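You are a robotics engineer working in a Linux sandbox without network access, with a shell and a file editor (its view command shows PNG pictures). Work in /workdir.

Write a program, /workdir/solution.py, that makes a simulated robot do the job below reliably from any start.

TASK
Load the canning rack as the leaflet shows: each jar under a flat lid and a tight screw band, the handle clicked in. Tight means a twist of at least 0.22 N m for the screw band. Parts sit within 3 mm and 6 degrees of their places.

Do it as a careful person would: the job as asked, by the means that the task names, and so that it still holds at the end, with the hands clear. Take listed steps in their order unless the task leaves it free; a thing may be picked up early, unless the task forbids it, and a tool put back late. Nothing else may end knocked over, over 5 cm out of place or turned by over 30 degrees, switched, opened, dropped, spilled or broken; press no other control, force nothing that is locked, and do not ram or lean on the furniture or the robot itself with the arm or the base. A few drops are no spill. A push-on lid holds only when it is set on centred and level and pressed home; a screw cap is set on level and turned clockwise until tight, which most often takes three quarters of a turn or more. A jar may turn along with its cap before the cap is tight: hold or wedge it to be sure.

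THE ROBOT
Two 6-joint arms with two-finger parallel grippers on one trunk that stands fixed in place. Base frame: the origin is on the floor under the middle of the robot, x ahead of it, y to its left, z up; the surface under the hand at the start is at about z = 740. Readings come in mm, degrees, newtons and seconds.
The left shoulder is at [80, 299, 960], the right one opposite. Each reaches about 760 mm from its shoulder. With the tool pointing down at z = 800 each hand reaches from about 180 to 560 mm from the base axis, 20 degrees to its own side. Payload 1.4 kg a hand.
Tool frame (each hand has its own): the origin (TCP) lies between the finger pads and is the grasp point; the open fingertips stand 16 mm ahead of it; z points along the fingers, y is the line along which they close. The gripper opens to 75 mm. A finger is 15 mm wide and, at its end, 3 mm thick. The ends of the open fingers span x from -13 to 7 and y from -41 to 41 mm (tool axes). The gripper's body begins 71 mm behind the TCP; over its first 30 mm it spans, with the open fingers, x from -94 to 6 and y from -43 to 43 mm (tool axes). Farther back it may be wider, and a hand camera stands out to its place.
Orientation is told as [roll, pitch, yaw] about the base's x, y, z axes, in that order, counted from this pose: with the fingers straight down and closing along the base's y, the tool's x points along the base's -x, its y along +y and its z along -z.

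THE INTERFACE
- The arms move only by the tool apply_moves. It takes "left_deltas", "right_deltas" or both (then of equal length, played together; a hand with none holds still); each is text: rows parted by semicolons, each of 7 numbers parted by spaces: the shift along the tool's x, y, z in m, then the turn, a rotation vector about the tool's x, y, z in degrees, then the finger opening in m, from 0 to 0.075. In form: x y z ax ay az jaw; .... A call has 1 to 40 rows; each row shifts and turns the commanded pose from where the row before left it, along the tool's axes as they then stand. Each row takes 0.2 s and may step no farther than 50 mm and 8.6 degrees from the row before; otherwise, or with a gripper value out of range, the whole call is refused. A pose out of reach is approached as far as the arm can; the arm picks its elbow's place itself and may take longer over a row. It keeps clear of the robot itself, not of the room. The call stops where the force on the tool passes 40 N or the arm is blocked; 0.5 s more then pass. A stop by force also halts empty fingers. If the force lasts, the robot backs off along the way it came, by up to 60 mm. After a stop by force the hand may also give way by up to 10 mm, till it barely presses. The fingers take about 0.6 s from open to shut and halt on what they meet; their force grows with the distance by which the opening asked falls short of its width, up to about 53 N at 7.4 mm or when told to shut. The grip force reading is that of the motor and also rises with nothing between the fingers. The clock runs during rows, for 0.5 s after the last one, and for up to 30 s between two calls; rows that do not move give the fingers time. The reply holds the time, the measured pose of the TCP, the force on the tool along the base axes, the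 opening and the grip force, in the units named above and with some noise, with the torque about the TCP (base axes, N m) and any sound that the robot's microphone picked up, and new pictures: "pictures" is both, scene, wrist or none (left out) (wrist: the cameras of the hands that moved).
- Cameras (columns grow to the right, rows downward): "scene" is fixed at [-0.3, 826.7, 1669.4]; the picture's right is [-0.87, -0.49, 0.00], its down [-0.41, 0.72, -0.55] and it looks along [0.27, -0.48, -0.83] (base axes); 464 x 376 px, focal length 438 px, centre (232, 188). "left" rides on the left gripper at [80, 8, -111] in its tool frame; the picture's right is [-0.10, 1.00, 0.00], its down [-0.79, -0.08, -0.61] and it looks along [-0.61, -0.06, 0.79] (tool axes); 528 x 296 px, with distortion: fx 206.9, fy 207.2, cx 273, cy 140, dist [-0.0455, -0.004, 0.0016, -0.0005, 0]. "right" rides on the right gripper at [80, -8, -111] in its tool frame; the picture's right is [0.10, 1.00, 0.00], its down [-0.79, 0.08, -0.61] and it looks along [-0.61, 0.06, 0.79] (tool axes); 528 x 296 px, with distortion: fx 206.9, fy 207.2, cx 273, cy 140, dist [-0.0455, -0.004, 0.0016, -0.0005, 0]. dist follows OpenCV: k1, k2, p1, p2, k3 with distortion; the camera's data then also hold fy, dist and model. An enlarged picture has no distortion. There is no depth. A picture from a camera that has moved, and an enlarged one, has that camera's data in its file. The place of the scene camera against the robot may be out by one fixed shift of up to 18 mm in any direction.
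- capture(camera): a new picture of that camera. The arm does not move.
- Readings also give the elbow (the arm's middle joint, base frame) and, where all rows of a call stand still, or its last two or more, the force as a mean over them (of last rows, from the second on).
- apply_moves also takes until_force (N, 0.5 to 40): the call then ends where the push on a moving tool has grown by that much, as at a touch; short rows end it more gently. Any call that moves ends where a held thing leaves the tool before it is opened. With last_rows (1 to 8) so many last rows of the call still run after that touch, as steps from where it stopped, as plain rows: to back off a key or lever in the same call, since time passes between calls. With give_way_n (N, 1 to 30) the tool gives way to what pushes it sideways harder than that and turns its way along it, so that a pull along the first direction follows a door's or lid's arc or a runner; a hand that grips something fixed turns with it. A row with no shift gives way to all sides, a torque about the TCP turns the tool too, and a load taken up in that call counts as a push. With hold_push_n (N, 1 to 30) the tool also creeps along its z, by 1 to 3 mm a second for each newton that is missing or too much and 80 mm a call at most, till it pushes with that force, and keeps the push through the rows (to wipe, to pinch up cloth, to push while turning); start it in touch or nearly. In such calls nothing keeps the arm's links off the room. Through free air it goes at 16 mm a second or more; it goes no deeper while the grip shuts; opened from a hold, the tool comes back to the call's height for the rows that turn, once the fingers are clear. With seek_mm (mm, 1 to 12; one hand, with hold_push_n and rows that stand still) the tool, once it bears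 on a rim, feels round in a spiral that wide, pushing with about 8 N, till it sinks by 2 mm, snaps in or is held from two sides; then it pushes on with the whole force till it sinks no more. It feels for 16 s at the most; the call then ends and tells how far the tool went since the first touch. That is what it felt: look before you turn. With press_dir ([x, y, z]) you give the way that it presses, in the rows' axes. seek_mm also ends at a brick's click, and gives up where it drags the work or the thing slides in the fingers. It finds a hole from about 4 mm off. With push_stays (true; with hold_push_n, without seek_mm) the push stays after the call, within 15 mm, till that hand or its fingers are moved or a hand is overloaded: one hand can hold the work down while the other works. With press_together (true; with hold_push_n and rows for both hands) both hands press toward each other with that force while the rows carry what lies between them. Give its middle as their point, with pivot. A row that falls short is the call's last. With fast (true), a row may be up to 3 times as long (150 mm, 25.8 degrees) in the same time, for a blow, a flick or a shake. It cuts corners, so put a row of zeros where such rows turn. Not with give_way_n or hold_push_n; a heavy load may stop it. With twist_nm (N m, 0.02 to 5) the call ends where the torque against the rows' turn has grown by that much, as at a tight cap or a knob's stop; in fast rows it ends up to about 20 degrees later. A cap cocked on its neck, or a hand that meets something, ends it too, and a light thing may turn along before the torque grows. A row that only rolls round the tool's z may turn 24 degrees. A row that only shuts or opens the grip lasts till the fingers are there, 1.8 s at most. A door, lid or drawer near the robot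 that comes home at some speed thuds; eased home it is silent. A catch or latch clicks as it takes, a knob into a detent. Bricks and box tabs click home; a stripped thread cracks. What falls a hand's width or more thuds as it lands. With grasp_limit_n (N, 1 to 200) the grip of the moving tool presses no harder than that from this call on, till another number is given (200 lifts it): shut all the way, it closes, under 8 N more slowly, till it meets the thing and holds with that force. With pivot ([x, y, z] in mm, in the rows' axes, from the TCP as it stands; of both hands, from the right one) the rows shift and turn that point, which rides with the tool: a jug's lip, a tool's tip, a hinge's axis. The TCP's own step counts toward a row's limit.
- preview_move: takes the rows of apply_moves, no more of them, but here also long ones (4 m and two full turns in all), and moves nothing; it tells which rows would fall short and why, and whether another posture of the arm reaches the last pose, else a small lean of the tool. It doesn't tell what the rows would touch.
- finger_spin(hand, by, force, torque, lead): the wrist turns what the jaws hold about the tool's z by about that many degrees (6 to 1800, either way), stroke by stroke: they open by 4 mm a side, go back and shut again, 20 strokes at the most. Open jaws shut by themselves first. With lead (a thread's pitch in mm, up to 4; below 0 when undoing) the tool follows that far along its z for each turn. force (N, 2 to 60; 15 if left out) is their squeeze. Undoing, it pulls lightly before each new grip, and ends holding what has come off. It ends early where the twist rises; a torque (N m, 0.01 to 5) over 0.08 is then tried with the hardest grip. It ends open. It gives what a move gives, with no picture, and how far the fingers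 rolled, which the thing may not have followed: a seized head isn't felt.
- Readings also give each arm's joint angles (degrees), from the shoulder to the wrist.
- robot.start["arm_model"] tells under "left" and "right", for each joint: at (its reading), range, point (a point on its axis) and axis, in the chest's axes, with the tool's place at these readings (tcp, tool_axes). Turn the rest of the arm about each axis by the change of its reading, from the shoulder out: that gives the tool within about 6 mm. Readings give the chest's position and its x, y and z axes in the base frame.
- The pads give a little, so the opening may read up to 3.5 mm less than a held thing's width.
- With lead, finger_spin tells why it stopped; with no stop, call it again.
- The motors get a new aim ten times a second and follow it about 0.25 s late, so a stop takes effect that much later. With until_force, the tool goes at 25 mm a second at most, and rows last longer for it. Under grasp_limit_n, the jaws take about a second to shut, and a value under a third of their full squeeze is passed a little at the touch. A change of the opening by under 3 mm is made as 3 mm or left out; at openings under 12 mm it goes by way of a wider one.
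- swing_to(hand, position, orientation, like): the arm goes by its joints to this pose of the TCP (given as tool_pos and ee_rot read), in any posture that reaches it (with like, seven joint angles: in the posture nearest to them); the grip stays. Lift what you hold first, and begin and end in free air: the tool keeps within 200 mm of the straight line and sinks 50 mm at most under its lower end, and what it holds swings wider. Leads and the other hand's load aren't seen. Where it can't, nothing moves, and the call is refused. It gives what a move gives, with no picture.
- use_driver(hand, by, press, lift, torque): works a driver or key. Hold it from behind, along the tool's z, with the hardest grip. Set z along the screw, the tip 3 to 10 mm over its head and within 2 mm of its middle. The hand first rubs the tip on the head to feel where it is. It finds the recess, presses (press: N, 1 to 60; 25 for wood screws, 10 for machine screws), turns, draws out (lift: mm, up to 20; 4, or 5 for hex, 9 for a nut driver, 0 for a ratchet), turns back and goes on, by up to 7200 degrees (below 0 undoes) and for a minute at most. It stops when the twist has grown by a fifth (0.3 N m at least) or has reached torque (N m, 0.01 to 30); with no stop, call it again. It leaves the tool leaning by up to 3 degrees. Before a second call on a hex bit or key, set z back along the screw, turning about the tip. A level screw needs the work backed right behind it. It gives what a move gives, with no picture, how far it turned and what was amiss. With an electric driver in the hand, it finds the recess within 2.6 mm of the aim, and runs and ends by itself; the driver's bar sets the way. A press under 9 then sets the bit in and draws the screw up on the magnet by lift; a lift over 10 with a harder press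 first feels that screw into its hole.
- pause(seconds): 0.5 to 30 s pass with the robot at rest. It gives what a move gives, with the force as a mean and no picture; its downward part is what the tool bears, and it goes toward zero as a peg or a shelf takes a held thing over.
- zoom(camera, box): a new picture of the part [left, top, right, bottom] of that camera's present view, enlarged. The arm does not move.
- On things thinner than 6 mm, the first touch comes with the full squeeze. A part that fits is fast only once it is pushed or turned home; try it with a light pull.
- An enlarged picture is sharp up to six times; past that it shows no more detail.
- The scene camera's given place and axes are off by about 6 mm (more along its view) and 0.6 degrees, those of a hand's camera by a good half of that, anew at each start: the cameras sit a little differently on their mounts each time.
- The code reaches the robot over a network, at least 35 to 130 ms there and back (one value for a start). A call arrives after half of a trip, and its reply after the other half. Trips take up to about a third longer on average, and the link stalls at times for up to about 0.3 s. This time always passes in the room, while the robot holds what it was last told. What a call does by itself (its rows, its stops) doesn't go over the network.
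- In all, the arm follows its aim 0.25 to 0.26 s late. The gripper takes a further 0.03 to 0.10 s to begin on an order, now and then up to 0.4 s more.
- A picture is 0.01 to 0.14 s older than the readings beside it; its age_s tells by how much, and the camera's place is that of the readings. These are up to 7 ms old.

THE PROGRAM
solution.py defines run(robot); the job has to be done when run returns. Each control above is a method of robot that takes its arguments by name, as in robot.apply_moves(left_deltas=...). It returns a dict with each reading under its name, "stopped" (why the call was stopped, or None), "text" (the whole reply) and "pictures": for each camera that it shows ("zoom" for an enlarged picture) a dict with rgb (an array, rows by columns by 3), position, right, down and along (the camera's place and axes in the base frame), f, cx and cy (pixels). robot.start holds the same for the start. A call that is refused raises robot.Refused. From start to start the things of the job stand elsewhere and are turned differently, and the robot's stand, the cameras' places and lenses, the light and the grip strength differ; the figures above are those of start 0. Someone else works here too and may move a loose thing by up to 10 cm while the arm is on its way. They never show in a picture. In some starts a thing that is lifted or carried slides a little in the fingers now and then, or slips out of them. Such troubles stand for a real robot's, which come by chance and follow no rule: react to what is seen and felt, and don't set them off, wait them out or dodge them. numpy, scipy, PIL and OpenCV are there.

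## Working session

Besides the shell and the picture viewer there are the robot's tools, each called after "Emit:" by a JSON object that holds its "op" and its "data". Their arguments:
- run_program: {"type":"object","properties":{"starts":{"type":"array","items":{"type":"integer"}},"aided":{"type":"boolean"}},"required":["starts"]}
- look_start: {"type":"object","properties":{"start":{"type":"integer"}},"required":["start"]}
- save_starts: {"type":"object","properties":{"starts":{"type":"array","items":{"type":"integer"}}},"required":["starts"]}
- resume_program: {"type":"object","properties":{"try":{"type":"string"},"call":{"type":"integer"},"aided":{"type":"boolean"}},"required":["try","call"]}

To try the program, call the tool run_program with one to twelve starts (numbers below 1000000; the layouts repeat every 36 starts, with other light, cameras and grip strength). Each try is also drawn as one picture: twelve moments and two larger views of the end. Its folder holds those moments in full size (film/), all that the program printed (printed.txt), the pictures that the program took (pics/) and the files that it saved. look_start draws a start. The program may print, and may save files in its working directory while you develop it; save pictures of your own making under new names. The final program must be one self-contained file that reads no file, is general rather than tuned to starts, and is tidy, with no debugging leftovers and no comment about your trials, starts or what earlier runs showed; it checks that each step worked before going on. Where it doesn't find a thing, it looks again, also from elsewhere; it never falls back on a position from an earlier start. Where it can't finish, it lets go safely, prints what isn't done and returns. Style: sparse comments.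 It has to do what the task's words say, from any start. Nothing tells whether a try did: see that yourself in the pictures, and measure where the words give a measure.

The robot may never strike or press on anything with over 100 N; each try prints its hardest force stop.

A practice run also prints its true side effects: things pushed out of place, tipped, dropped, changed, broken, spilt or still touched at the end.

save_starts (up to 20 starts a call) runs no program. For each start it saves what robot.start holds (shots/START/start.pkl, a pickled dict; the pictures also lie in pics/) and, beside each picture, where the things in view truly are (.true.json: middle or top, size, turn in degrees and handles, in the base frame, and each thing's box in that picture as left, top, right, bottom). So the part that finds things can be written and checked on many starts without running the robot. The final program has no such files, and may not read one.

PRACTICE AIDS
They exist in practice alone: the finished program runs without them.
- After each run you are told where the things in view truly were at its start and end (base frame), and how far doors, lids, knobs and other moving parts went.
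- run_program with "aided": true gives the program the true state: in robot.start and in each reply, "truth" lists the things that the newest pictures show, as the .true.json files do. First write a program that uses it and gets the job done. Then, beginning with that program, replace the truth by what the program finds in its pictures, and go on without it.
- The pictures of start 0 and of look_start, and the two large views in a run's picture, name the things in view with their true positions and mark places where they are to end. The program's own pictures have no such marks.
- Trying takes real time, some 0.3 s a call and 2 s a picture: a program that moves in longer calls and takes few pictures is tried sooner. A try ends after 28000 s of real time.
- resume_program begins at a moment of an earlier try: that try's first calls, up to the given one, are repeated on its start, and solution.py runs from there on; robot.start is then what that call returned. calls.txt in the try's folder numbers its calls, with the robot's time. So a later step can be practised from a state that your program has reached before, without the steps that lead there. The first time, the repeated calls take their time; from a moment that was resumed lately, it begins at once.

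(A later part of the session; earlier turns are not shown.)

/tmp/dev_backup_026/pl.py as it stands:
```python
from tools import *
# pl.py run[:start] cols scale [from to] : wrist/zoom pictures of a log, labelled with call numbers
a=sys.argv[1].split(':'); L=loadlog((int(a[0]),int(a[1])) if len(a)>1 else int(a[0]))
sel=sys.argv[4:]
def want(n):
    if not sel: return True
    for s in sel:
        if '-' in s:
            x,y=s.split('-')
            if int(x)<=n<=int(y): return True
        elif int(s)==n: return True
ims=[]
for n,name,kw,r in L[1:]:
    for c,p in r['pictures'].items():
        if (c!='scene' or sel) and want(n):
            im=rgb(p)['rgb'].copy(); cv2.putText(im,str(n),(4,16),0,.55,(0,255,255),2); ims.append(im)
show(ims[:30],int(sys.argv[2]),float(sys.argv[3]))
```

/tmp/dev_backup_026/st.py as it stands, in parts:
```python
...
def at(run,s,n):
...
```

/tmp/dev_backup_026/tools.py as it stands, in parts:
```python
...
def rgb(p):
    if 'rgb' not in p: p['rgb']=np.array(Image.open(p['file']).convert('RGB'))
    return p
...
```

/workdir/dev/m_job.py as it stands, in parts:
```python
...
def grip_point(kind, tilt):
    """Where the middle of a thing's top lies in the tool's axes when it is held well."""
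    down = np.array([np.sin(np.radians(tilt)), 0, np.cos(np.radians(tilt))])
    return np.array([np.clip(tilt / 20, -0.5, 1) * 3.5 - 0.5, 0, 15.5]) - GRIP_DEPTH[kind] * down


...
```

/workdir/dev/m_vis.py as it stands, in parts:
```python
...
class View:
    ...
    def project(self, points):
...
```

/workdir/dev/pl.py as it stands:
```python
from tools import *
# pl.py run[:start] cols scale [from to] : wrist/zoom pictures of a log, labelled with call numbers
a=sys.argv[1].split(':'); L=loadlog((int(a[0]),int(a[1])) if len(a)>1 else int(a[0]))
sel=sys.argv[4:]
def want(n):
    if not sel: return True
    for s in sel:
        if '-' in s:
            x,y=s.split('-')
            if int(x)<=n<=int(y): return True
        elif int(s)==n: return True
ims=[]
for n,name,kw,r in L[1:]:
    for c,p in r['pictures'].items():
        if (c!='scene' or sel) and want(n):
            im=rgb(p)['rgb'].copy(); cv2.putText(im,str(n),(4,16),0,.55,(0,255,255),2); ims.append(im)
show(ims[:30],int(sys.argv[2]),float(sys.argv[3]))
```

```bash
cd /workdir/dev; cat st.py; cat > tr.py <<'E'
import pickle,sys,numpy as np
np.set_printoptions(precision=1,suppress=True,linewidth=200)
run,start,a,b=map(int,sys.argv[1:5]); hand=sys.argv[5] if len(sys.argv)>5 else 'left'
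f=open(f'../runs/{run:03d}_start{start}/log.pkl','rb')
while True:
    try: n,name,kw,d=pickle.load(f)
    except EOFError: break
    if a<=n<=b and hand+'_tool_pos' in d:
        ex=[l for l in d.get('text','').splitlines() if not l.startswith(('left_','right_','clock','chest','left joints','right joints'))]
        print(n,name[:5],len(kw.get(hand+'_deltas','').split(';')),np.array(d[hand+'_tool_pos']),np.array(d[hand+'_ee_rot']),'F',np.array(d[hand+'_force']),'w',d[hand+'_grip_width'],'q',np.array(d[hand+'_joint angles'])[[0,1,3,4,5,6]],str(ex)[:90] if ex else '')
E
python3 tr.py 35 71 455 476; python3 pl.py 35:71 4 0.7 456-504 | tail -1
```

```text
"""Loads the program's state at a saved moment, without a robot: from st import *; job=at(run,start,call)"""
import os,sys,pickle,glob
from tools import loadlog,rgb,show
os.makedirs('/tmp/st',exist_ok=True); _cwd=os.getcwd()
_src=''.join(open('/workdir/dev/'+f).read() for f in 'm_geo.py m_vis.py m_arm.py m_job.py m_work.py m_dev.py'.split())
os.chdir('/tmp/st'); exec(compile(_src,'solution','exec')); os.chdir(_cwd)
np.set_printoptions(precision=2,suppress=True,linewidth=170)
class _R:
    class Refused(Exception): pass
    _n=0; clock=0; truth=[]
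def at(run,s,n):
    f=open('/workdir/runs/%03d_start%d/states.pkl'%(run,s),'rb'); st=None
    while True:
        try: m,x=pickle.load(f)
        except EOFError: break
        if m<=n: st=x
    r=_R(); L=loadlog((run,s)); r.start=L[0][3]
    for p in r.start['pictures'].values(): rgb(p)
    job=Job(r); job.restore(st); job.L=L
    return job
def view_at(job,n,hand='left'):
    e=job.L[n]; note=e[3]['note']; p=rgb(list(e[3]['pictures'].values())[0]); arm=getattr(job,hand)
    v=View(p,*note['camera']); old=arm.pose; arm.pose=lambda *a: note['pose']; arm.width=note['width']; v=arm.blinded(v); del arm.pose
    return v
455 swing 1 [596.1 125.3 837.9] [  2.4 -43.4  40.8] F [-1.7  1.9  1. ] w 67.7 q [ 26.   64.4  42.7  55.2 130.4  61.3] 
457 apply 2 [594.4 126.  837.4] [  2.6 -43.4  40.7] F [1.7 0.1 3.4] w 67.7 q [ 26.1  63.9  43.7  54.8 130.5  61.3] 
458 swing 1 [586.7 128.2 825.8] [  4.9 -42.1  38.9] F [-0.3 -0.2 -0.1] w 67.7 q [ 26.1  64.2  45.4  55.  130.   61.3] 
459 apply 3 [585.9 126.6 824. ] [  4.7 -41.2  38.9] F [-0.3  1.   0.2] w 67.7 q [ 26.   64.5  44.8  55.4 129.   61.2] 
460 apply 3 [586.4 128.  824.8] [  5.  -41.7  38.9] F [-1.3  1.6  0.2] w 67.7 q [ 26.   64.6  44.8  55.4 129.6  61.3] 
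461 apply 1 [586.3 127.9 824.9] [  5.1 -41.8  38.8] F [-1.   0.3 -0.4] w 53.9 q [ 26.   64.6  44.7  55.5 129.6  61.3] 
462 apply 18 [590.8 142.1 821.1] [ -6.  -41.5 -67.5] F [-4.8  1.4 13.6] w 53.7 q [  8.8  61.2  52.3  47.7  51.9 -54.4] 
463 apply 2 [591.7 140.3 822.7] [ -5.7 -42.2 -68.4] F [-2.  -0.1  4.5] w 53.7 q [  8.8  61.3  52.   47.8  51.2 -55.1] 
464 apply 1 [591.6 140.7 822.7] [ -5.7 -42.2 -68.4] F [-0.3 -0.1 -0.5] w 67.8 q [  8.8  61.2  52.1  47.7  51.2 -55.1] 
465 apply 15 [596.8 127.9 832.1] [  3.6 -43.   37.8] F [-2.6  1.5  0.1] w 67.8 q [ 25.6  63.8  45.2  52.3 129.5  58.1] 
466 swing 1 [595.5 126.5 836.4] [  2.5 -43.5  40.6] F [-1.9  2.   1.3] w 67.8 q [ 26.   63.9  44.1  54.1 130.4  60.9] 
468 apply 2 [594.  127.  835.7] [  2.7 -43.4  40.5] F [1.1 1.5 3.5] w 67.8 q [ 26.   63.5  44.9  53.9 130.4  61. ] 
469 swing 1 [594.  127.  835.6] [  2.7 -43.5  40.6] F [1.  0.  2.5] w 67.8 q [ 26.   63.5  44.9  53.9 130.5  61.1] 
470 apply 3 [593.  128.6 835.9] [  3.2 -43.4  40.3] F [2.1 0.1 2.3] w 67.8 q [ 25.9  63.6  44.7  54.4 130.5  61. ] 
471 apply 3 [594.  128.2 835.8] [  3.  -43.4  40.4] F [0.7 0.5 1.7] w 67.8 q [ 25.9  63.7  44.4  54.4 130.5  61. ] 
472 apply 3 [593.1 128.5 835.5] [  3.5 -43.3  40. ] F [0.1 0.  2.9] w 67.8 q [ 25.9  63.8  44.2  54.8 130.5  61. ] 
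473 apply 1 [589.1 129.8 833.3] [  4.5 -42.8  39.3] F [ 0.8 -0.1  2.2] w 0.0 q [ 25.9  63.5  45.2  55.  130.4  61. ] 
474 apply 1 [589.3 129.8 833.5] [  4.4 -42.8  39.4] F [ 1.  -0.1  2.3] w 34.7 q [ 25.9  63.5  45.1  55.  130.4  61. ] 
475 apply 5 [572.4 136.5 882. ] [  5.6 -41.6  38.8] F [-1.2  0.7 -3.5] w 34.7 q [ 25.9  57.7  44.8  62.9 129.7  61.5] 
476 apply 2 [576.3 134.9 864.7] [  6.2 -42.   37.8] F [-0.6 -0.2  3.5] w 34.7 q [ 26.   59.2  46.1  59.8 130.1  60.7] 
```

View /workdir/dev/sheet.png

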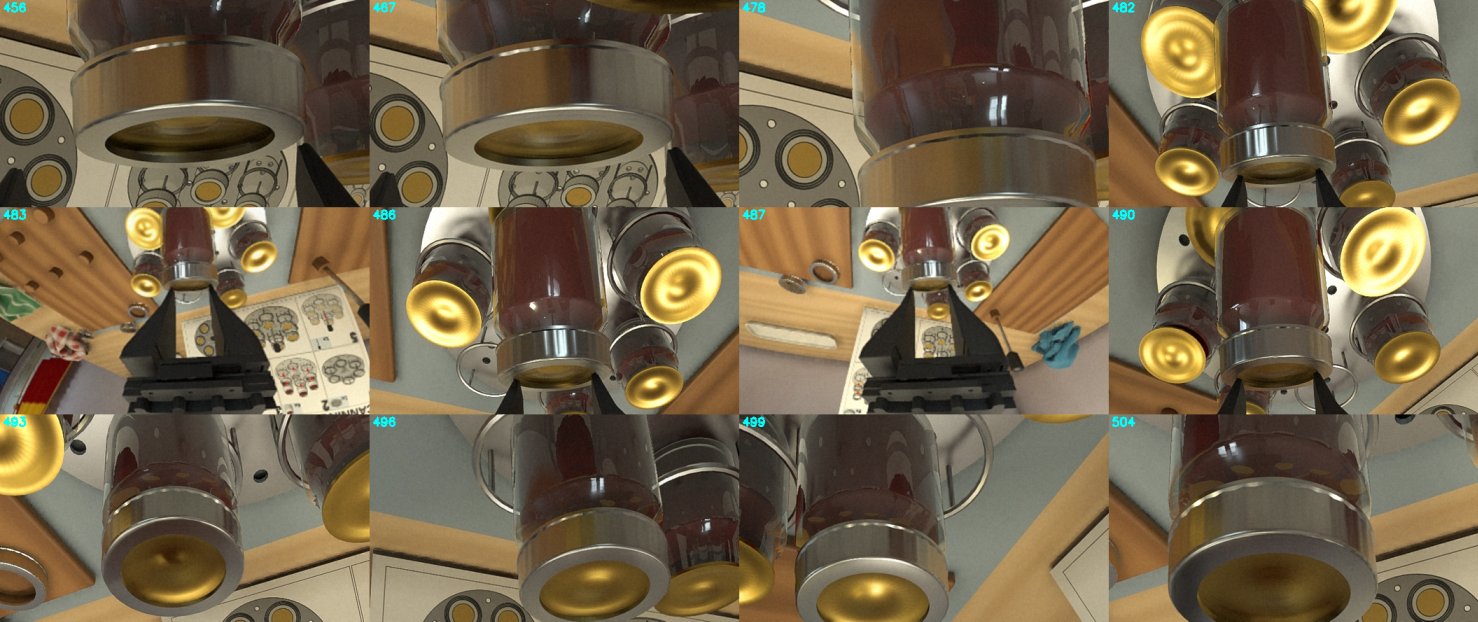

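```bash
cd /workdir; n=$(grep -n "TROUBLE" runs/035_start88/notes.txt | head -1 | cut -d: -f1); sed -n "$((n-32)),$((n+14))p" runs/035_start88/notes.txt | grep -vE "travel|track" | cut -c1-170
```

```text
   identify band [446.5 -155.1 764.5] [-4.3 -1.2 3.5] share 1.00/0.5 lean [-0.52 0.06 0.00]
441 588s pick left band [446.5 -155.1 764.5] (29.01 -64.27 34)
443 591s at [-0.13 -0.46 -0.70] 61.24
444 592s width 53.40
448 598s hold [-2.3 0.0 6.7] [-2.4 -0.1 6.6] 0.92 [-0.28 0.46 0.00]
   identify lid [589.1 238.0 821.9] [-0.14 0.64 -1.47] share 0.93/0.5 lean [0.28 -0.57 0.00]
448 598s target lid [-0.14 0.64 -1.47] 0.63 None
453 605s hook 0.00 33.62 [-0.2 -0.7 -2.8] 61.88
454 606s   drawn [-2.9 -1.8 -6.0]
455 608s   level [-8.2 -1.3 -4.6]
456 608s hold [-2.4 -0.1 6.6] [-1.5 -0.1 5.7] 0.97 [-0.2 -7.5 0.0]
456 608s   depth 4.64 7.51 
458 610s   lifted 0 [4.2 0.2 0.2] 
461 613s strokes 20 125.00
   identify band [580.3 218.7 841.6] [1.5 -18.2 6.8] share 0.67/0.68 lean [1.2 -8.9 0.8]
   identify band [573.5 240.6 849.7] [-16.4 4.1 21.7] share 0.61/0.68 lean [-1.2 -10.4 0.6]
   identify lid [596.4 237.6 823.5] [6.5 1.1 1.3] share 0.88/0.5114812430528929 lean [-0.6 -6.9 0.0]
   identify jar [593.9 237.6 817.3] [4.0 1.1 -2.7] share 0.36/0.85 lean [0.00 0.00 0.00]
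   identify band [576.4 221.3 850.4] [-13.5 -15.2 22.4] share 0.64/0.68 lean [0.2 -6.0 -0.4]
   identify lid [596.6 236.4 825.0] [6.7 -0.1 2.8] share 0.94/0.5126927302866452 lean [-1.7 -5.0 0.0]
   identify jar [585.0 228.9 835.0] [-4.9 -7.7 15.0] share 0.35/0.85 lean [0.00 -0.00 0.00]
   identify band [594.3 238.4 822.8] [4.4 1.9 -5.2] share 0.65/0.85 lean [-1.34 0.60 0.00]
   identify lid [596.1 237.7 825.4] [6.2 1.2 3.2] share 1.00/0.85 lean [1.0 -6.1 0.0]
   identify jar [600.3 230.4 819.9] [10.4 -6.1 -0.1] share 0.55/0.85 lean [-0.00 -0.00 0.00]
477 634s review 0 4 (3 3)
477 634s TROUBLE the band does not show on its jar
479 638s == 0 (2 3 3 3 3 5)
   identify lid [595.6 236.6 823.2] [5.7 0.1 1.1] share 0.91/0.5 lean [-0.2 -7.5 0.0]
482 640s lid off [5.7 0.1 1.1] 7.47 None None
489 650s pinch 24.90 25 [1.2 0.9 1.6]
490 652s   width 47.70
   identify lid [590.8 238.4 823.0] [0.9 1.9 0.8] share 1.00/0.5 lean [1.6 1.1 0.0]
493 655s lid off [0.9 1.9 0.8] 1.94 None None
493 655s == 0 (3 3 3 3 3 5)
   identify band [454.7 21.6 763.3] [-3.6 -3.8 2.3] share 1.00/0.5 lean [-0.25 0.01 0.00]
496 659s pick left band [454.7 21.6 763.3] (32.77 -49.58 30)
498 661s at [-0.02 -0.35 0.60] 100.80
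```

```bash
cd /workdir/dev; python3 tr.py 35 88 449 466; python3 pl.py 35:88 4 0.7 448-482 | tail -1
```

```text
449 apply 5 [591.2 235.9 856.6] [  1.2 -25.3  -9.8] F [-4.4  0.5  0.6] w 53.4 q [ 7.1 50.  62.2 42.4 90.  -2.5] 
450 apply 3 [591.7 236.2 857. ] [  1.  -25.4  -9.7] F [ 0.1  0.3 -0.3] w 53.4 q [ 7.  50.  62.1 42.4 89.9 -2.5] 
451 apply 3 [591.7 237.3 857.3] [  1.  -25.5  -9.6] F [-2.8  0.3 -1.3] w 53.4 q [ 6.9 50.  62.1 42.4 89.9 -2.5] 
452 apply 3 [593.1 236.  859.2] [  0.5 -25.8  -9.6] F [-0.4  0.5 -0.8] w 53.4 q [ 6.8 50.  61.7 42.5 89.4 -2.5] 
453 apply 4 [589.3 236.4 842.3] [  0.5 -23.9  -9.6] F [-0.7  0.3  2.9] w 53.4 q [ 6.9 51.9 61.7 42.4 89.4 -2.5] 
454 apply 4 [585.4 234.8 840.6] [  0.7 -25.8  -9.5] F [ 4.2 -0.6  1.6] w 53.1 q [ 7.1 48.9 68.  37.4 89.6 -2.2] 
455 apply 5 [577.6 236.5 842.6] [  1.3 -35.5  -9.7] F [1.5 0.5 3.8] w 53.1 q [ 7.1 39.1 88.3 17.  89.8 -2.1] 
457 apply 8 [577.1 236.8 858.9] [  1.3 -34.8  -9.7] F [ 0.7 -0.3 -4.8] w 53.1 q [ 7.1 38.1 85.7 21.4 89.8 -2.2] 
459 apply 5 [575.  236.7 845. ] [  1.2 -34.8  -9.7] F [-1.5  1.4  4.5] w 53.1 q [ 7.1 38.8 88.  18.4 89.7 -2.2] 
460 apply 1 [575.8 236.3 846.1] [  1.1 -35.1  -9.6] F [-0.2  0.7  3. ] w 53.1 q [ 7.1 38.7 88.  18.2 89.7 -2. ] 
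461 apply 1 [575.8 236.2 846.1] [  1.2 -35.1  -9.6] F [ 0.  -0.3  0.7] w 68.2 q [ 7.1 38.7 88.  18.2 89.7 -2. ] 
462 apply 9 [582.4 232.8 846.5] [ -3.  -21.3  55. ] F [-3.9  0.4  0. ] w 68.2 q [  8.8  57.3  49.5  60.7 107.6  61.3] 
463 swing 1 [576.9 233.1 846. ] [ -2.  -20.4  56.7] F [-3.2  0.7 -0.6] w 68.2 q [  8.8  57.7  48.7  63.  107.6  63.5] 
465 apply 3 [575.6 233.5 887.3] [ -3.2 -20.9  57.2] F [-0.2 -0.5 -0.4] w 68.2 q [  8.8  55.2  44.   68.8 107.6  63.6] 
466 apply 13 [498.9 185.4 913.5] [ -0.3  -5.6 -15.5] F [-4.3  1.9 -2. ] w 68.2 q [14.6 50.4 46.9 77.1 89.6 -0.9] 
```

View /workdir/dev/sheet.png

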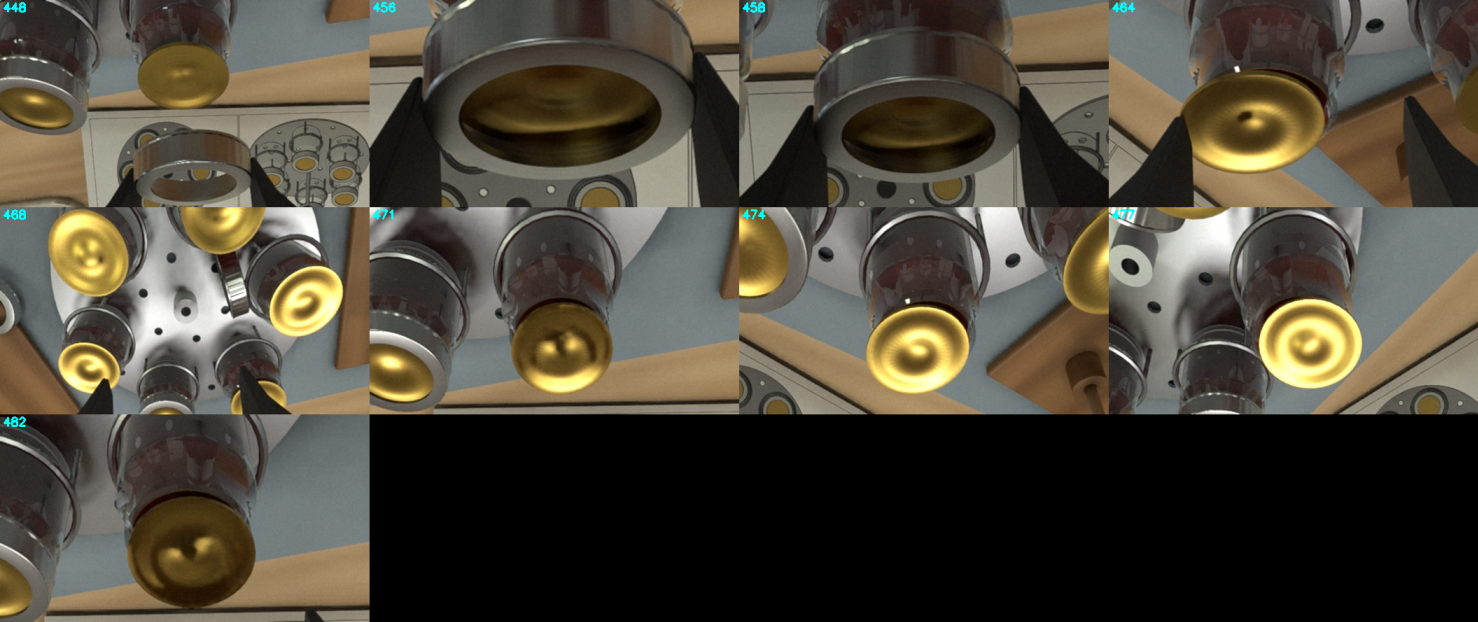

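```bash
cd /workdir; grep -E "==|TROUBLE|pick .* band|put down band|target lid| hook |drawn|level|wiggled|depth|lifted|lid off|review" runs/035_start101/notes.txt | awk '$1>480' | cut -c1-110 | awk '{printf "%s%s", ($3=="drawn"||$3=="level"||$3=="wiggled"||$3=="depth"||$3=="lifted"||$3=="hook")?" |":"\n", ($3=="drawn"||$3=="level"||$3=="wiggled"||$3=="depth"||$3=="lifted"||$3=="hook")?substr($0,index($0,$3)):$0}' | cut -c1-250
```

```text
 |drawn [-1.6 0.4 1.1] |level [-0.6 0.8 1.5] |wiggled [-0.36 0.69 1.39] |depth -0.76 2.77 
487 648s target lid [2.6 3.0 -2.2] 1.41 None |hook 0.00 23.25 [1.2 -0.1 1.8] 112.09 |drawn [-0.1 0.6 2.0] |depth -1.31 9.73 
495 656s target lid [-0.8 2.8 -2.1] 1.18 None |hook 0.00 23.34 [-0.6 2.2 -0.3] 113.02 |drawn [-0.86 0.08 -0.96] |level [-1.7 0.7 -4.1] |wiggled [-1.6 0.7 -4.4] |depth 4.87 0.80 
552 751s == 4 (5 3 3 3 3 5)
555 755s pick left band [368.1 -71.8 764.4] (0.00 -50.30 10)
563 765s target lid [3.8 -0.8 -1.7] 2.56 None |hook 0.00 10.47 [1.7 0.3 3.1] 107.00 |drawn [-2.0 -0.9 2.7] |depth -0.63 9.41 
571 772s target lid [1.5 0.4 -2.4] 0.87 None |hook 0.00 10.47 [2.3 0.0 2.7] 108.18 |drawn [1.0 -0.6 2.7] |depth -0.84 9.13 
580 781s target lid [0.8 0.7 -2.7] 0.32 None |hook 0.00 10.55 [2.4 2.3 4.3] 107.88 |drawn [1.0 -0.3 4.3] |depth -2.54 9.01 
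588 788s target lid [2.0 0.5 -2.5] 1.25 None |hook 0.00 10.54 [2.4 -1.3 3.7] 107.69 |drawn [0.1 0.7 3.6] |depth -1.81 9.11 
596 796s target lid [1.1 1.1 -2.3] 0.55 None |hook 0.00 10.53 [4.5 0.1 2.9] 107.67 |drawn [1.2 -0.8 3.1] |depth -2.11 9.35 
604 803s target lid [1.0 0.2 -2.8] 0.08 None |hook 0.00 10.73 [-1.8 0.7 2.2] 109.04 |drawn [-0.60 0.82 1.20] |level [-5.2 0.3 -2.0] |wiggled [-5.0 0.4 -2.4] |depth 3.67 2.30  |lifted 6 [4.1 0.2 0.2] 
661 896s == 1 (5 3 3 3 5 5)
664 899s pick left band [244.3 -22.5 765.1] (19.00 0.03 0)
671 909s target lid [1.34 -0.18 -0.28] 3.29 None |hook 0.00 1.35 [0.33 -0.45 0.63] 108.86 |drawn [-3.8 -0.7 0.4] |level [-2.7 -0.2 1.3] |wiggled [-2.6 -0.4 1.1] |depth 0.11 0.04 
682 920s target lid [-2.2 -1.0 -0.4] 2.83 None |hook 0.00 2.60 [0.54 -0.30 0.47] 110.73 |drawn [0.21 0.41 0.47] |level [1.0 -0.6 1.6] |wiggled [1.2 -0.7 1.5] |depth -0.33 0.28 
692 931s target lid [-1.9 -0.7 -0.4] 3.05 None |hook 0.00 3.51 [1.42 1.42 0.83] 111.69 |drawn [1.29 -0.17 0.88] |level [2.0 1.3 1.6] |wiggled [2.3 1.2 1.5] |depth -0.56 0.29 
703 943s target lid [-1.6 0.4 -0.5] 2.51 None |hook 0.00 4.52 [2.2 -2.3 2.4] 112.57 |drawn [1.5 0.8 2.2] |depth -0.77 8.57 
714 953s target lid [-1.43 -0.06 -0.47] 2.58 None |hook 0.00 4.46 [3.9 1.0 0.9] 111.98 |drawn [1.06 -0.11 1.11] |level [3.9 -0.2 1.5] |wiggled [4.2 0.0 1.4] |depth -0.66 0.22 
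725 965s target lid [-2.1 -0.1 -0.7] 2.48 None |hook 0.00 5.40 [-3.0 -0.4 -1.1] 114.51 |drawn [-0.3 0.2 -2.1] |level [-4.9 0.3 -3.8] |wiggled [-4.8 0.2 -3.8] |depth 5.24 4.02 
778 1056s == 3 (5 5 3 3 5 5)
784 1064s pick left band [251.0 -159.4 764.6] (26.68 22.36 0)
791 1073s target lid [2.5 0.0 -1.8] 2.27 None |hook 0.00 1.29 [0.9 -0.4 2.7] 120.97 |drawn [-1.3 -0.6 2.6] |depth -3.17 3.83 
803 1084s target lid [-1.5 1.8 -1.1] 0.63 None |hook 0.00 1.00 [0.94 -0.14 0.80] 121.72 |drawn [0.95 -0.18 1.00] |level [1.4 0.3 1.7] |wiggled [1.7 0.1 1.7] |depth -0.17 1.37 
814 1096s target lid [-1.27 1.45 -1.50] 1.93 None |hook 0.00 1.44 [1.0 1.6 1.4] 122.67 |drawn [1.0 -0.5 1.7] |level [1.1 1.8 2.6] |wiggled [1.7 0.9 2.4] |depth -0.47 0.19 
825 1108s target lid [0.4 1.3 -2.3] 2.52 None |hook 0.00 3.05 [2.1 -1.5 4.0] 122.75 |drawn [2.1 0.2 3.8] |depth -5.70 2.00 
836 1118s target lid [0.24 0.82 -1.33] 1.50 None |hook 0.00 3.09 [2.4 -0.5 0.7] 122.91 |drawn [-0.83 -0.02 0.59] |level [1.9 -0.2 1.5] |wiggled [2.2 0.2 1.3] |depth -0.29 1.33 
847 1130s target lid [-0.9 1.3 -2.3] 2.17 None |hook 0.00 3.68 [-0.5 1.1 2.4] 124.43 |drawn [2.9 -0.2 2.5] |depth -0.08 7.74 
852 1135s TROUBLE the band does not go over its lid
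854 1137s == 3 (5 5 3 3 5 5)
857 1139s target lid [-0.5 1.6 -1.9] 2.08 None |hook 0.00 3.98 [1.4 0.0 2.1] 123.95 |drawn [1.6 -0.2 2.5] |depth 0.07 7.90 
867 1149s target lid [-0.9 1.2 -2.2] 1.94 None |hook 0.00 4.14 [1.6 -0.1 2.1] 124.48 |drawn [1.8 -0.1 2.4] |depth -0.05 7.87 
876 1158s target lid [-1.0 1.3 -2.2] 1.99 None |hook 0.00 4.14 [2.5 2.2 3.1] 124.33 |drawn [3.1 -0.3 2.9] |depth -0.51 7.68 
884 1165s target lid [-0.0 1.5 -2.3] 2.33 None |hook 0.00 3.80 [-0.5 -1.6 2.1] 124.46 |drawn [-0.4 -0.2 2.5] |depth -0.15 8.40 
893 1174s target lid [-1.3 1.2 -1.8] 2.17 None |hook 0.00 4.10 [4.5 -0.4 2.6] 124.20 |drawn [2.4 -0.4 2.6] |depth -0.22 7.81 
902 1182s target lid [-1.2 1.5 -1.9] 2.03 None |hook 0.00 4.16 [-2.8 -0.9 0.3] 125.24 |drawn [0.27 -0.30 -0.83] |level [-2.9 -0.2 -3.6] |wiggled [-2.7 0.2 -3.7] |depth 5.32 2.47 
955 1270s == 2 (5 5 3 5 5 5)
973 1290s pick left band [502.4 20.9 762.3] (80.20 57.74 -5)
984 1304s TROUBLE the band sits askew in the fingers
986 1306s == 2 (5 5 3 5 5 5)
990 1314s put down band [245.9 -21.4 764.0] [-0.3 -1.2 8.3]
996 1320s pick left band [249.8 -24.2 764.7] (24.00 -0.09 -5)
1003 1330s target lid [0.62 1.31 0.31] 6.43 None
1003 1330s == 2 (5 5 2 5 5 5)
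1007 1336s put down band [245.1 -20.2 764.0] [0.8 -1.8 2.8]
1013 1343s lid off [1.44 0.97 -1.00] 1.14 None None
1021 1353s lid off [0.31 -0.23 -0.82] 5.39 None None
1029 1366s lid off [1.18 -0.81 -1.23] 0.49 None None
1029 1366s == 2 (5 5 3 5 5 5)
1032 1370s pick left band [247.4 -21.4 764.1] (24.00 0.01 -5)
1039 1379s target lid [0.81 0.17 0.42] 5.96 None
1039 1379s == 2 (5 5 2 5 5 5)
1043 1387s put down band [247.4 -21.4 764.0] [0.8 -2.0 2.2]
1049 1394s lid off [1.9 -0.0 -0.6] 1.49 None None
1055 1402s TROUBLE the left arm stopped: stopped in row 1 (left hand): the held thing left the tool; the comma
1057 1405s == 2 (5 5 2 5 5 5)
1058 1405s lid off [1.7 0.2 -0.6] 1.63 None None
1065 1414s lid off [0.58 0.89 -0.92] 1.67 None None
1065 1414s == 2 (5 5 3 5 5 5)
1068 1418s pick left band [249.7 -23.4 764.7] (20.27 -89.80 -5)
1075 1428s target lid [-0.25 0.12 1.02] 7.13 None
1075 1428s == 2 (5 5 2 5 5 5)
1079 1435s put down band [247.4 -21.4 764.0] [0.2 -1.6 2.6]
1085 1442s lid off [1.39 0.59 -0.91] 1.14 None None
1093 1452s lid off [0.23 0.19 -0.77] 1.96 None None
```

```bash
cd /workdir; cat > dev/hk.py <<'E'
import re,glob,numpy as np,sys
V=lambda s: np.array(s.split(),float)
rows=[]
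for f in sorted(sum((glob.glob(f'/workdir/runs/{r}_start*/notes.txt') for r in sys.argv[1:]),[])):
    cur=None; n=0; k=None; hold=None
    for l in open(f):
        if ' == ' in l: n=0; k=l.split('==')[1].split()[0]
        m=re.match(r'(\d+) \d+s hold \[(.*?)\] \[(.*?)\]',l)
        if m: hold=(V(m[2]),V(m[3]))
        m=re.match(r'(\d+) \d+s target lid \[(.*?)\] ([\d.]+)',l)
        if m: cur=dict(run=f.split('/')[-2],call=int(m[1]),k=k,n=n,lid=V(m[2]),lean=float(m[3]),hold=hold); n+=1; rows.append(cur)
        m=re.match(r'\d+ \d+s hook (\S+) (\S+) \[(.*?)\]',l)
        if m: cur.update(way=float(m[1]),tilt=float(m[2]),hook=V(m[3]))
        for key in ('drawn','level','wiggled'):
            m=re.match(r'\d+ \d+s\s+'+key+r' \[(.*?)\]',l)
            if m: cur['level' if key=='wiggled' else key]=V(m[1])
        m=re.match(r'\d+ \d+s\s+depth (\S+) (\S+)',l)
        if m: cur.update(depth=float(m[1]),blean=float(m[2]))
E
cat > dev/hk1.py <<'E'
exec(open('/workdir/dev/hk.py').read())
R=[r for r in rows if 'depth' in r and 'hook' in r]
F=[r for r in R if r['n']==0]
print(len(F),'first tries; ok',np.mean([r['depth']>2 for r in F]))
ok=[r for r in R if r['depth']>3 and 'level' in r]
x=np.array([r['lid'][2] for r in ok]); y=np.array([r['level'][2] for r in ok]); d=np.array([r['depth'] for r in ok])
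print('lid z',x.mean(),x.std(),'level',y.mean(),y.std(),np.polyfit(x,y,1),'depth',d.mean(),d.std(),np.polyfit(x,d,1))
for lo,hi in((-9,-2),(-2,-1),(-1,0),(0,1),(1,9)):
    S=[r for r in F if lo<=r['lid'][2]<hi]; print('lidz',lo,hi,len(S),np.round(np.mean([r['depth']>2 for r in S]),2))
for lo,hi in((-19,7),(7,17),(17,27),(27,37),(37,59)):
    S=[r for r in F if lo<=r['tilt']<hi]; print('tilt',lo,hi,len(S),np.round(np.mean([r['depth']>2 for r in S]),2),'lidz',np.round(np.mean([r['lid'][2] for r in S]),2),'hook z',np.round(np.mean([r['hook'][2] for r in S]),2))
for lo,hi in((-9,-1),(-1,0),(0,.7),(.7,1.4),(1.4,2),(2,9)):
    S=[r for r in F if lo<=r['hook'][0]<hi]; print('hook x',lo,hi,len(S),np.round(np.mean([r['depth']>2 for r in S]),2))
for r in F:
    if r['depth']<=2: print(r['run'],r['call'],'tilt',r['tilt'],r['way'],'lid',r['lid'],r['lean'],'hook',r['hook'])
E
python3 dev/hk1.py 031 032 034 035
```

```text
202 first tries; ok 0.8960396039603961
lid z -0.21540404040404043 0.824096437173134 level -5.554545454545455 0.7154531977962743 [-0.42165468 -5.64537158] depth 5.638030303030303 0.6477456314959834 [0.39599762 5.72332979]
lidz -9 -2 1 0.0
lidz -2 -1 36 0.81
lidz -1 0 90 0.91
lidz 0 1 58 0.91
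lidz 1 9 17 1.0
tilt -19 7 10 0.5 lidz -0.44 hook z -0.74
tilt 7 17 68 0.91 lidz -0.16 hook z -1.84
tilt 17 27 42 0.95 lidz -0.16 hook z -2.58
tilt 27 37 30 0.97 lidz -0.5 hook z -2.5
tilt 37 59 51 0.88 lidz -0.24 hook z -2.21
hook x -9 -1 42 1.0
hook x -1 0 82 0.99
hook x 0 0.7 53 0.85
hook x 0.7 1.4 15 0.67
hook x 1.4 2 5 0.2
hook x 2 9 5 0.4
031_start20 726 tilt 46.18 0.0 lid [-0.8 -2.   0.5] 0.57 hook [ 3.5 -0.3  3.1]
031_start21 622 tilt 15.07 0.0 lid [-0.   3.1 -0.6] 2.41 hook [ 1.05  0.54 -0.91]
031_start22 483 tilt 10.88 0.0 lid [ 3.1 -1.3 -1.2] 1.05 hook [ 0.5 -0.3  0.7]
031_start22 595 tilt 9.14 0.0 lid [1.6 2.5 0.4] 2.43 hook [ 0.22 -0.21 -1.08]
031_start22 730 tilt 5.81 0.0 lid [ 0.8 -3.5 -1.1] 1.46 hook [-0.69  0.4   1.21]
031_start23 358 tilt 46.12 0.0 lid [ 1.4 -1.8 -0.7] 0.26 hook [ 2.9 -0.9  3.2]
031_start23 510 tilt 43.45 0.0 lid [1.15 0.91 0.76] 0.39 hook [0.32 0.73 1.44]
031_start31 330 tilt 43.92 0.0 lid [-2.5  1.3  0.4] 0.3 hook [ 2.3 -2.7  4.4]
034_start34 423 tilt 45.64 0.0 lid [-0.6  1.8 -0.1] 0.4 hook [0.4  0.45 0.43]
034_start52 732 tilt 14.89 0.0 lid [ 1.33 -0.78 -0.65] 1.36 hook [ 1.6 -0.7  1.4]
034_start65 598 tilt 0.78 0.0 lid [ 3.5  0.6 -0.8] 1.78 hook [ 1.24 -0.18 -0.66]
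035_start101 422 tilt 25.56 0.0 lid [ 3.4  0.9 -2.1] 1.35 hook [0.68 0.89 0.1 ]
035_start101 474 tilt 19.79 0.0 lid [ 2.3  3.6 -1.9] 0.54 hook [0.21 0.37 1.09]
035_start101 563 tilt 10.47 0.0 lid [ 3.8 -0.8 -1.7] 2.56 hook [1.7 0.3 3.1]
035_start101 671 tilt 1.35 0.0 lid [ 1.34 -0.18 -0.28] 3.29 hook [ 0.33 -0.45  0.63]
035_start101 791 tilt 1.29 0.0 lid [ 2.5  0.  -1.8] 2.27 hook [ 0.9 -0.4  2.7]
035_start101 857 tilt 3.98 0.0 lid [-0.5  1.6 -1.9] 2.08 hook [1.4 0.  2.1]
035_start102 473 tilt 44.12 0.0 lid [-0.1   0.9  -0.63] 0.3 hook [0.4 1.2 2.3]
035_start40 356 tilt 64.03 0.0 lid [-3.2 -1.9 -1.2] 0.28 hook [ 1.  -0.9  4. ]
035_start40 664 tilt 10.09 0.0 lid [-2.3 -0.9 -0.9] 0.58 hook [ 0.7   1.32 -0.34]
035_start42 522 tilt 32.81 0.0 lid [ 0.04 -0.28  0.2 ] 0.2 hook [1.9 0.8 2.3]
```

```bash
cd /workdir/dev; python3 pl.py 35:101 4 0.72 563-612 | tail -1; grep -E " hold " ../runs/035_start101/notes.txt | awk '$1>=555 && $1<=612' | cut -c1-100
```

```text
563 765s hold [0.1 0.0 6.8] [1.7 0.1 4.3] 0.89 [0.06 1.23 0.00]
568 771s hold [1.7 0.1 4.3] [0.1 -0.0 6.3] 0.95 [4.2 8.4 -0.0]
571 772s hold [0.1 -0.0 6.3] [1.7 0.1 4.3] 0.91 [-0.36 0.87 -0.00]
577 779s hold [1.7 0.1 4.3] [0.2 0.0 6.2] 0.95 [4.1 8.2 -0.0]
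580 781s hold [0.2 0.0 6.2] [1.8 0.1 4.2] 0.93 [-0.16 0.84 -0.00]
585 786s hold [1.8 0.1 4.2] [0.3 0.0 6.0] 0.95 [4.4 7.9 -0.0]
588 788s hold [0.3 0.0 6.0] [1.7 0.1 4.3] 0.92 [-0.40 0.62 -0.00]
593 794s hold [1.7 0.1 4.3] [0.3 -0.0 6.0] 0.94 [4.6 7.8 -0.0]
596 796s hold [0.3 -0.0 6.0] [1.7 0.1 4.3] 0.94 [-0.66 0.27 -0.00]
601 801s hold [1.7 0.1 4.3] [0.7 0.0 5.3] 0.94 [4.4 8.3 -0.0]
604 803s hold [0.7 0.0 5.3] [1.7 0.0 4.2] 0.93 [-0.66 -0.23 -0.00]
611 812s hold [1.7 0.0 4.2] [0.5 0.0 5.8] 0.95 [-0.7 -2.2 0.0]
```

View /workdir/dev/sheet.png

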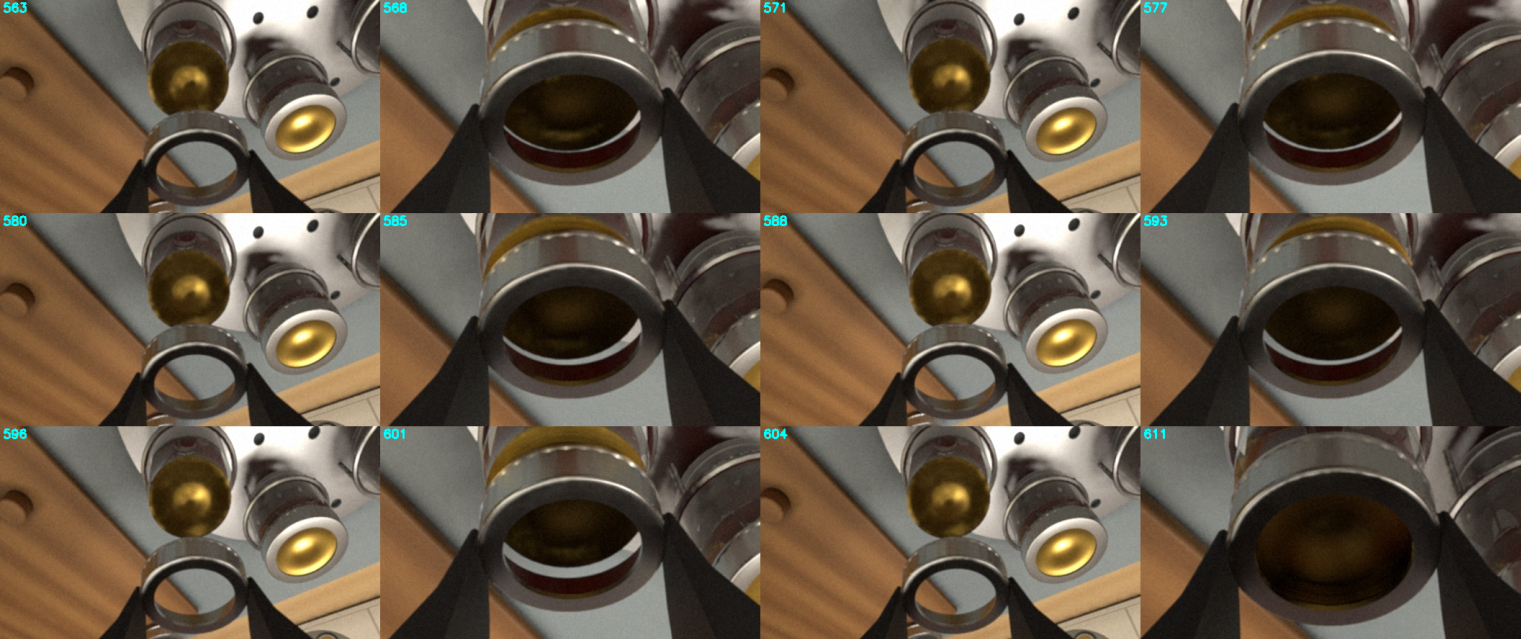

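```bash
cd /workdir; for f in runs/03[1245]_start*/notes.txt; do grep -B2 -A4 "lifted" $f | grep -E "depth|lifted|identify band|target lid" | awk -v f=$(basename $(dirname $f)) '{if($3=="depth")printf "\n%s %s depth %s lean %s",f,$1,$4,$5; else if($3=="lifted")printf " lifted %s %s %s %s",$4,$5,$6,$7; else if($1=="identify") printf " | %s %s %s sh %s %s %s",$6,$7,$8,$10,$12,$13; else printf " | RETRY"}'; done; echo; echo; grep -E "TROUBLE|pick .*handle| rod | land |socket|hold " runs/035_start70/notes.txt | awk '$1>690' | cut -c1-110 | head -50
```

```text
031_start23 673 depth 4.92 lean 6.24 lifted 0 [3.5 0.3 0.4] | [7.4 4.2 -1.5] sh 0.98/0.5 [0.10 0.22
031_start24 402 depth 3.58 lean 7.16 lifted 13 [4.1 0.4 1.1] | RETRY
034_start54 399 depth 5.13 lean 5.29 lifted 17 [4.5 0.3 1.0] | RETRY
034_start65 537 depth 4.07 lean 6.12 lifted 0 [3.6 0.3 0.7] | [6.7 1.3 -1.9] sh 0.99/0.5 [0.36 -0.03
034_start74 383 depth 6.05 lean 5.11 lifted 30 [4.6 0.4 1.0] | RETRY
035_start101 611 depth 3.67 lean 2.30 lifted 6 [4.1 0.2 0.2] | [1.43 -1.41 -0.98] sh 0.89/0.5 [0.33 -0.35
035_start42 540 depth 3.25 lean 0.64 lifted 16 [4.5 0.3 1.0] | RETRY
035_start88 456 depth 4.64 lean 7.51 lifted 0 [4.2 0.2 0.2] | [1.5 -18.2 6.8] sh 0.67/0.68 [1.2 -8.9

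755 1050s hold [-0.1 0.0 6.8] [0.4 0.0 6.2] 0.88 [0.41 -0.25 0.00]
761 1057s hold [0.4 0.0 6.2] [0.4 0.1 6.0] 0.92 [-0.75 -1.12 0.00]
807 1137s pick left handle [568.8 360.2 912.1] (19.15 6.60 25)
817 1148s socket False
821 1150s socket [-0.11 0.38 0.00]
824 1153s rod 25.36 [-2.3 2.6 0.0] 0.82 False
828 1159s land [0.00 0.00 0.00] [1.7 -0.0 3.1] 3.51
837 1170s land [0.00 0.00 0.00] [-0.2 2.5 3.0] 3.63
844 1178s land [-2.2 0.0 0.0] [-1.1 0.9 3.0] 3.58
850 1186s land [2.2 0.0 0.0] [2.3 1.6 3.0] 3.53
855 1192s land [-4.4 0.0 0.0] [-4.3 1.2 3.2] 3.74
864 1203s land [4.4 0.0 0.0] [5.3 0.8 2.8] 3.39
867 1207s land [-6.6 0.0 0.0] [-9.6 0.4 -1.1] -18.19
869 1209s TROUBLE the handle does not go into its socket
875 1214s socket [2.4 0.2 -0.0]
878 1217s rod 25.60 [-6.3 -1.2 0.0] 0.88 False
887 1228s land [0.00 0.00 0.00] [2.8 -0.0 2.8] 3.26
894 1237s land [0.00 0.00 0.00] [0.9 1.1 2.7] 3.17
900 1244s land [-2.2 0.0 0.0] [-1.8 1.0 2.9] 3.32
907 1253s land [2.2 0.0 0.0] [2.6 0.8 2.7] 3.23
914 1262s land [-4.4 0.0 0.0] [-3.8 0.5 2.6] 3.27
922 1272s land [4.4 0.0 0.0] [4.7 0.9 2.4] 2.93
930 1281s land [-6.6 0.0 0.0] [-9.4 1.2 -0.9] -17.81
932 1284s TROUBLE the handle does not go into its socket
938 1288s socket False
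942 1290s socket [-0.15 -0.14 0.00]
945 1292s rod 26.28 [-11.8 -1.1 0.0] 0.93 False
951 1301s land [0.00 0.00 0.00] [2.9 1.4 3.0] 3.57
958 1309s land [0.00 0.00 0.00] [0.5 0.3 2.8] 3.37
963 1316s land [-2.2 0.0 0.0] [-4.6 0.1 -0.8] -19.89
965 1318s TROUBLE the handle does not go into its socket
971 1322s socket False
975 1324s socket [-0.14 -0.34 -0.00]
978 1327s rod 30.48 [-7.0 -0.2 0.0] 0.85 False
986 1337s land [0.00 0.00 0.00] [-1.9 -0.6 -3.4] -22.95
988 1340s TROUBLE the handle does not go into its socket
994 1344s socket False
998 1346s socket [-0.24 -0.34 0.00]
1001 1349s rod 31.24 [-13.1 0.3 0.0] 0.82 False
1010 1361s land [0.00 0.00 0.00] [1.4 -0.5 -1.5] -16.34
```

```bash
cd /workdir; grep -E "TROUBLE|pick .*handle| at |width| down|push|locate" runs/035_start70/notes.txt | awk '$1>800' | cut -c1-110; cd dev; python3 pl.py 35:70 4 0.72 805-1019 | tail -1
```

```text
807 1137s locate handle [567.5 360.1 913.2] 0.87
807 1137s pick left handle [568.8 360.2 912.1] (19.15 6.60 25)
811 1143s at [0.9 -1.1 3.1] 56.09
812 1144s width 25.90
868 1208s down [-27.3 10.5 -21.5] False
869 1209s TROUBLE the handle does not go into its socket
931 1283s down [-27.9 10.8 -22.6] False
932 1284s TROUBLE the handle does not go into its socket
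964 1317s down [-28.8 9.5 -22.2] False
965 1318s TROUBLE the handle does not go into its socket
987 1338s down [-27.3 9.0 -23.1] False
988 1340s TROUBLE the handle does not go into its socket
1011 1362s down [-10.5 4.4 -19.3] False
1012 1363s push 7 [-0.4 0.9 -18.6] False
1013 1365s push 11 [2.9 0.9 -18.0] False
1014 1366s push 14 [6.3 -0.1 -19.1] True
```

View /workdir/dev/sheet.png

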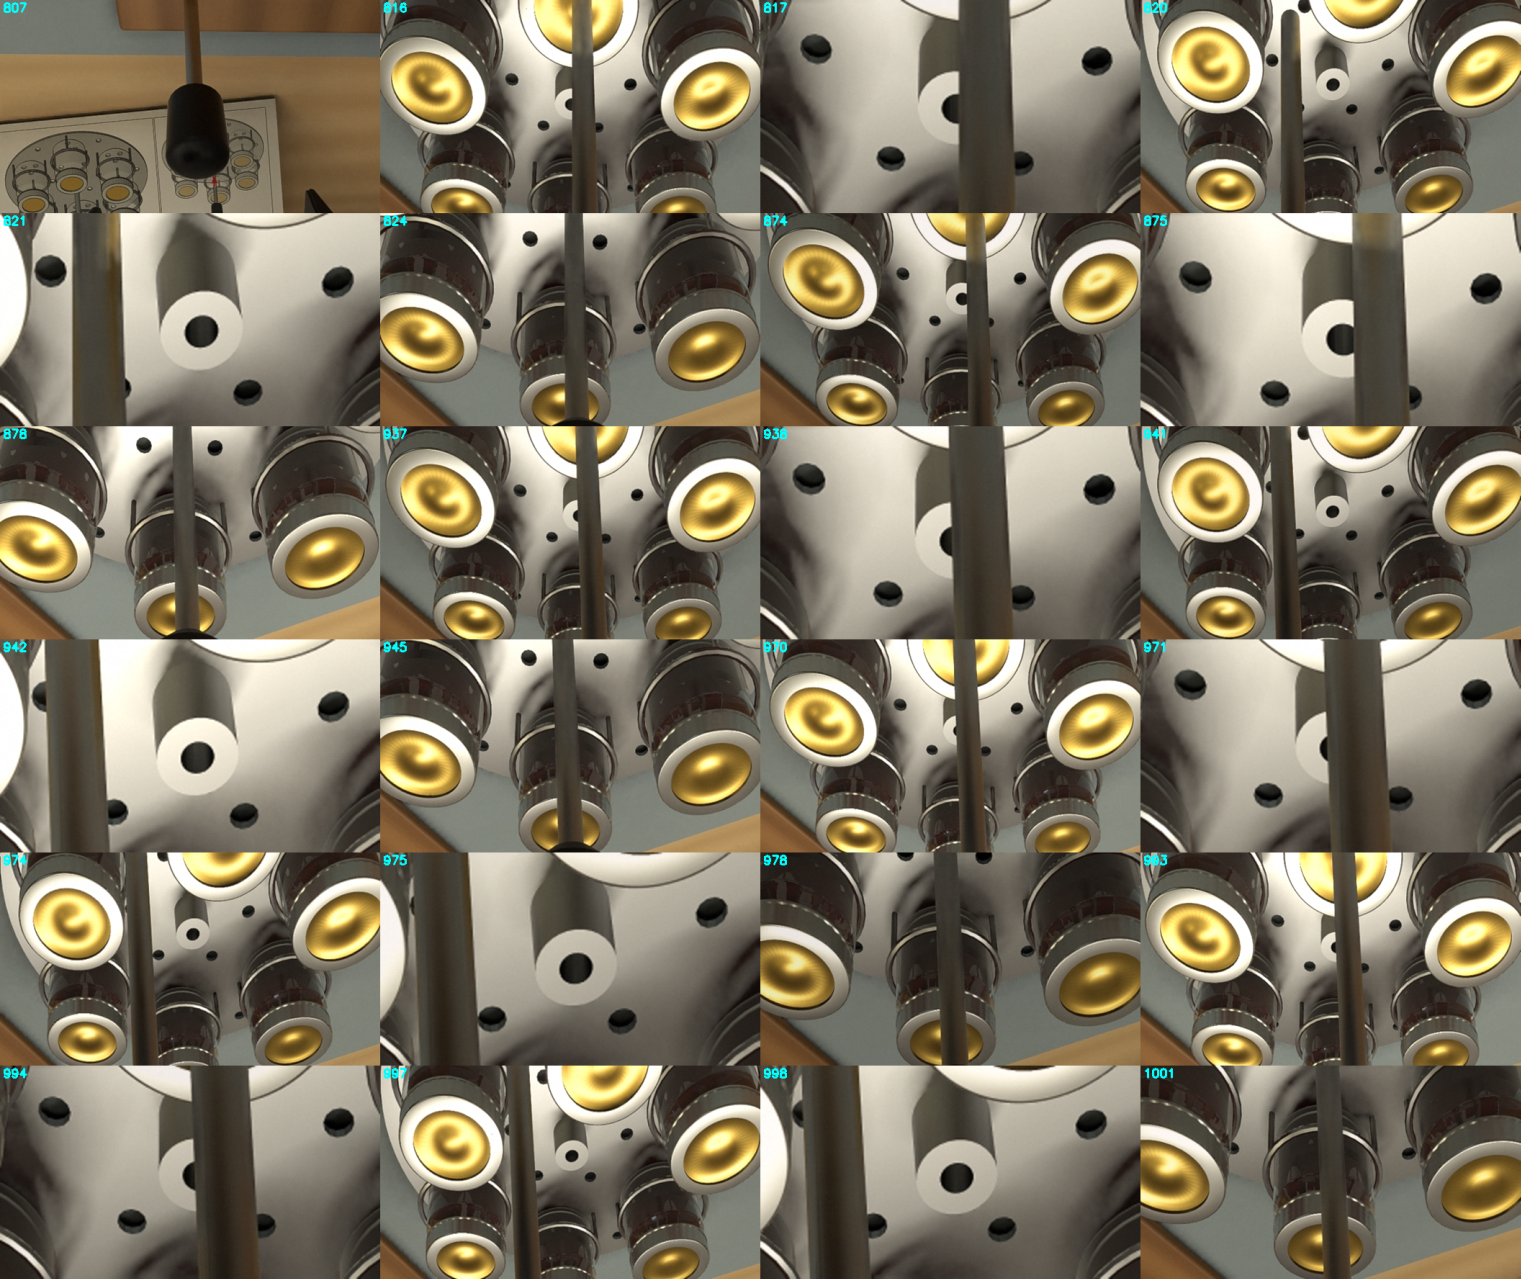

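```bash
cd /workdir/dev; python3 - <<'E'
from st import *
job=at(35,70,830)
for n in (816,820,824,941,945):
    e=job.L[n]; p=list(e[3]['pictures'].values())[0]
    im=rgb(p)['rgb']; print(n,e[2],im.shape,round(p['f'],1),round(p['cx'],1),round(p['cy'],1),'top tan',round(-p['cy']/p['f'],3))
a=job.left; print(a.lens.centre,a.lens.focal,a.mount)
for t in (10,20,25,30,35,40):
    top=grip_point('handle',t); down=np.array([np.sin(np.radians(t)),0,np.cos(np.radians(t))])
    c=(top+160*down-a.mount)@a.mount_axes; print(t,a.lens.project(top+160*down),c[1]/c[2])
E
```

```text
816 {'camera': 'left', 'box': [185, 0, 340, 85]} (296, 528, 3) 681.2 299.7 477.4 top tan -0.701
820 {'camera': 'left', 'box': [203, 0, 365, 73]} (296, 528, 3) 651.6 227.0 482.9 top tan -0.741
824 {'camera': 'left', 'box': [235, 0, 296, 93]} (296, 528, 3) 632.7 287.4 439.9 top tan -0.695
941 {'camera': 'left', 'box': [204, 0, 365, 72]} (296, 528, 3) 655.5 225.2 486.5 top tan -0.742
945 {'camera': 'left', 'box': [236, 0, 298, 92]} (296, 528, 3) 640.4 282.8 445.2 top tan -0.695
[272.05 139.05] [206.9 207.2] [  77.59   10.13 -108.34]
10 [269.51  41.65] -0.4839144038230202
20 [267.11  19.39] -0.5989572820348767
25 [265.87   8.54] -0.6561830298296807
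30 [264.55  -2.71] -0.716403805012142
35 [263.12 -14.39] -0.7800516285655947
40 [261.58 -26.52] -0.84762319898424
```

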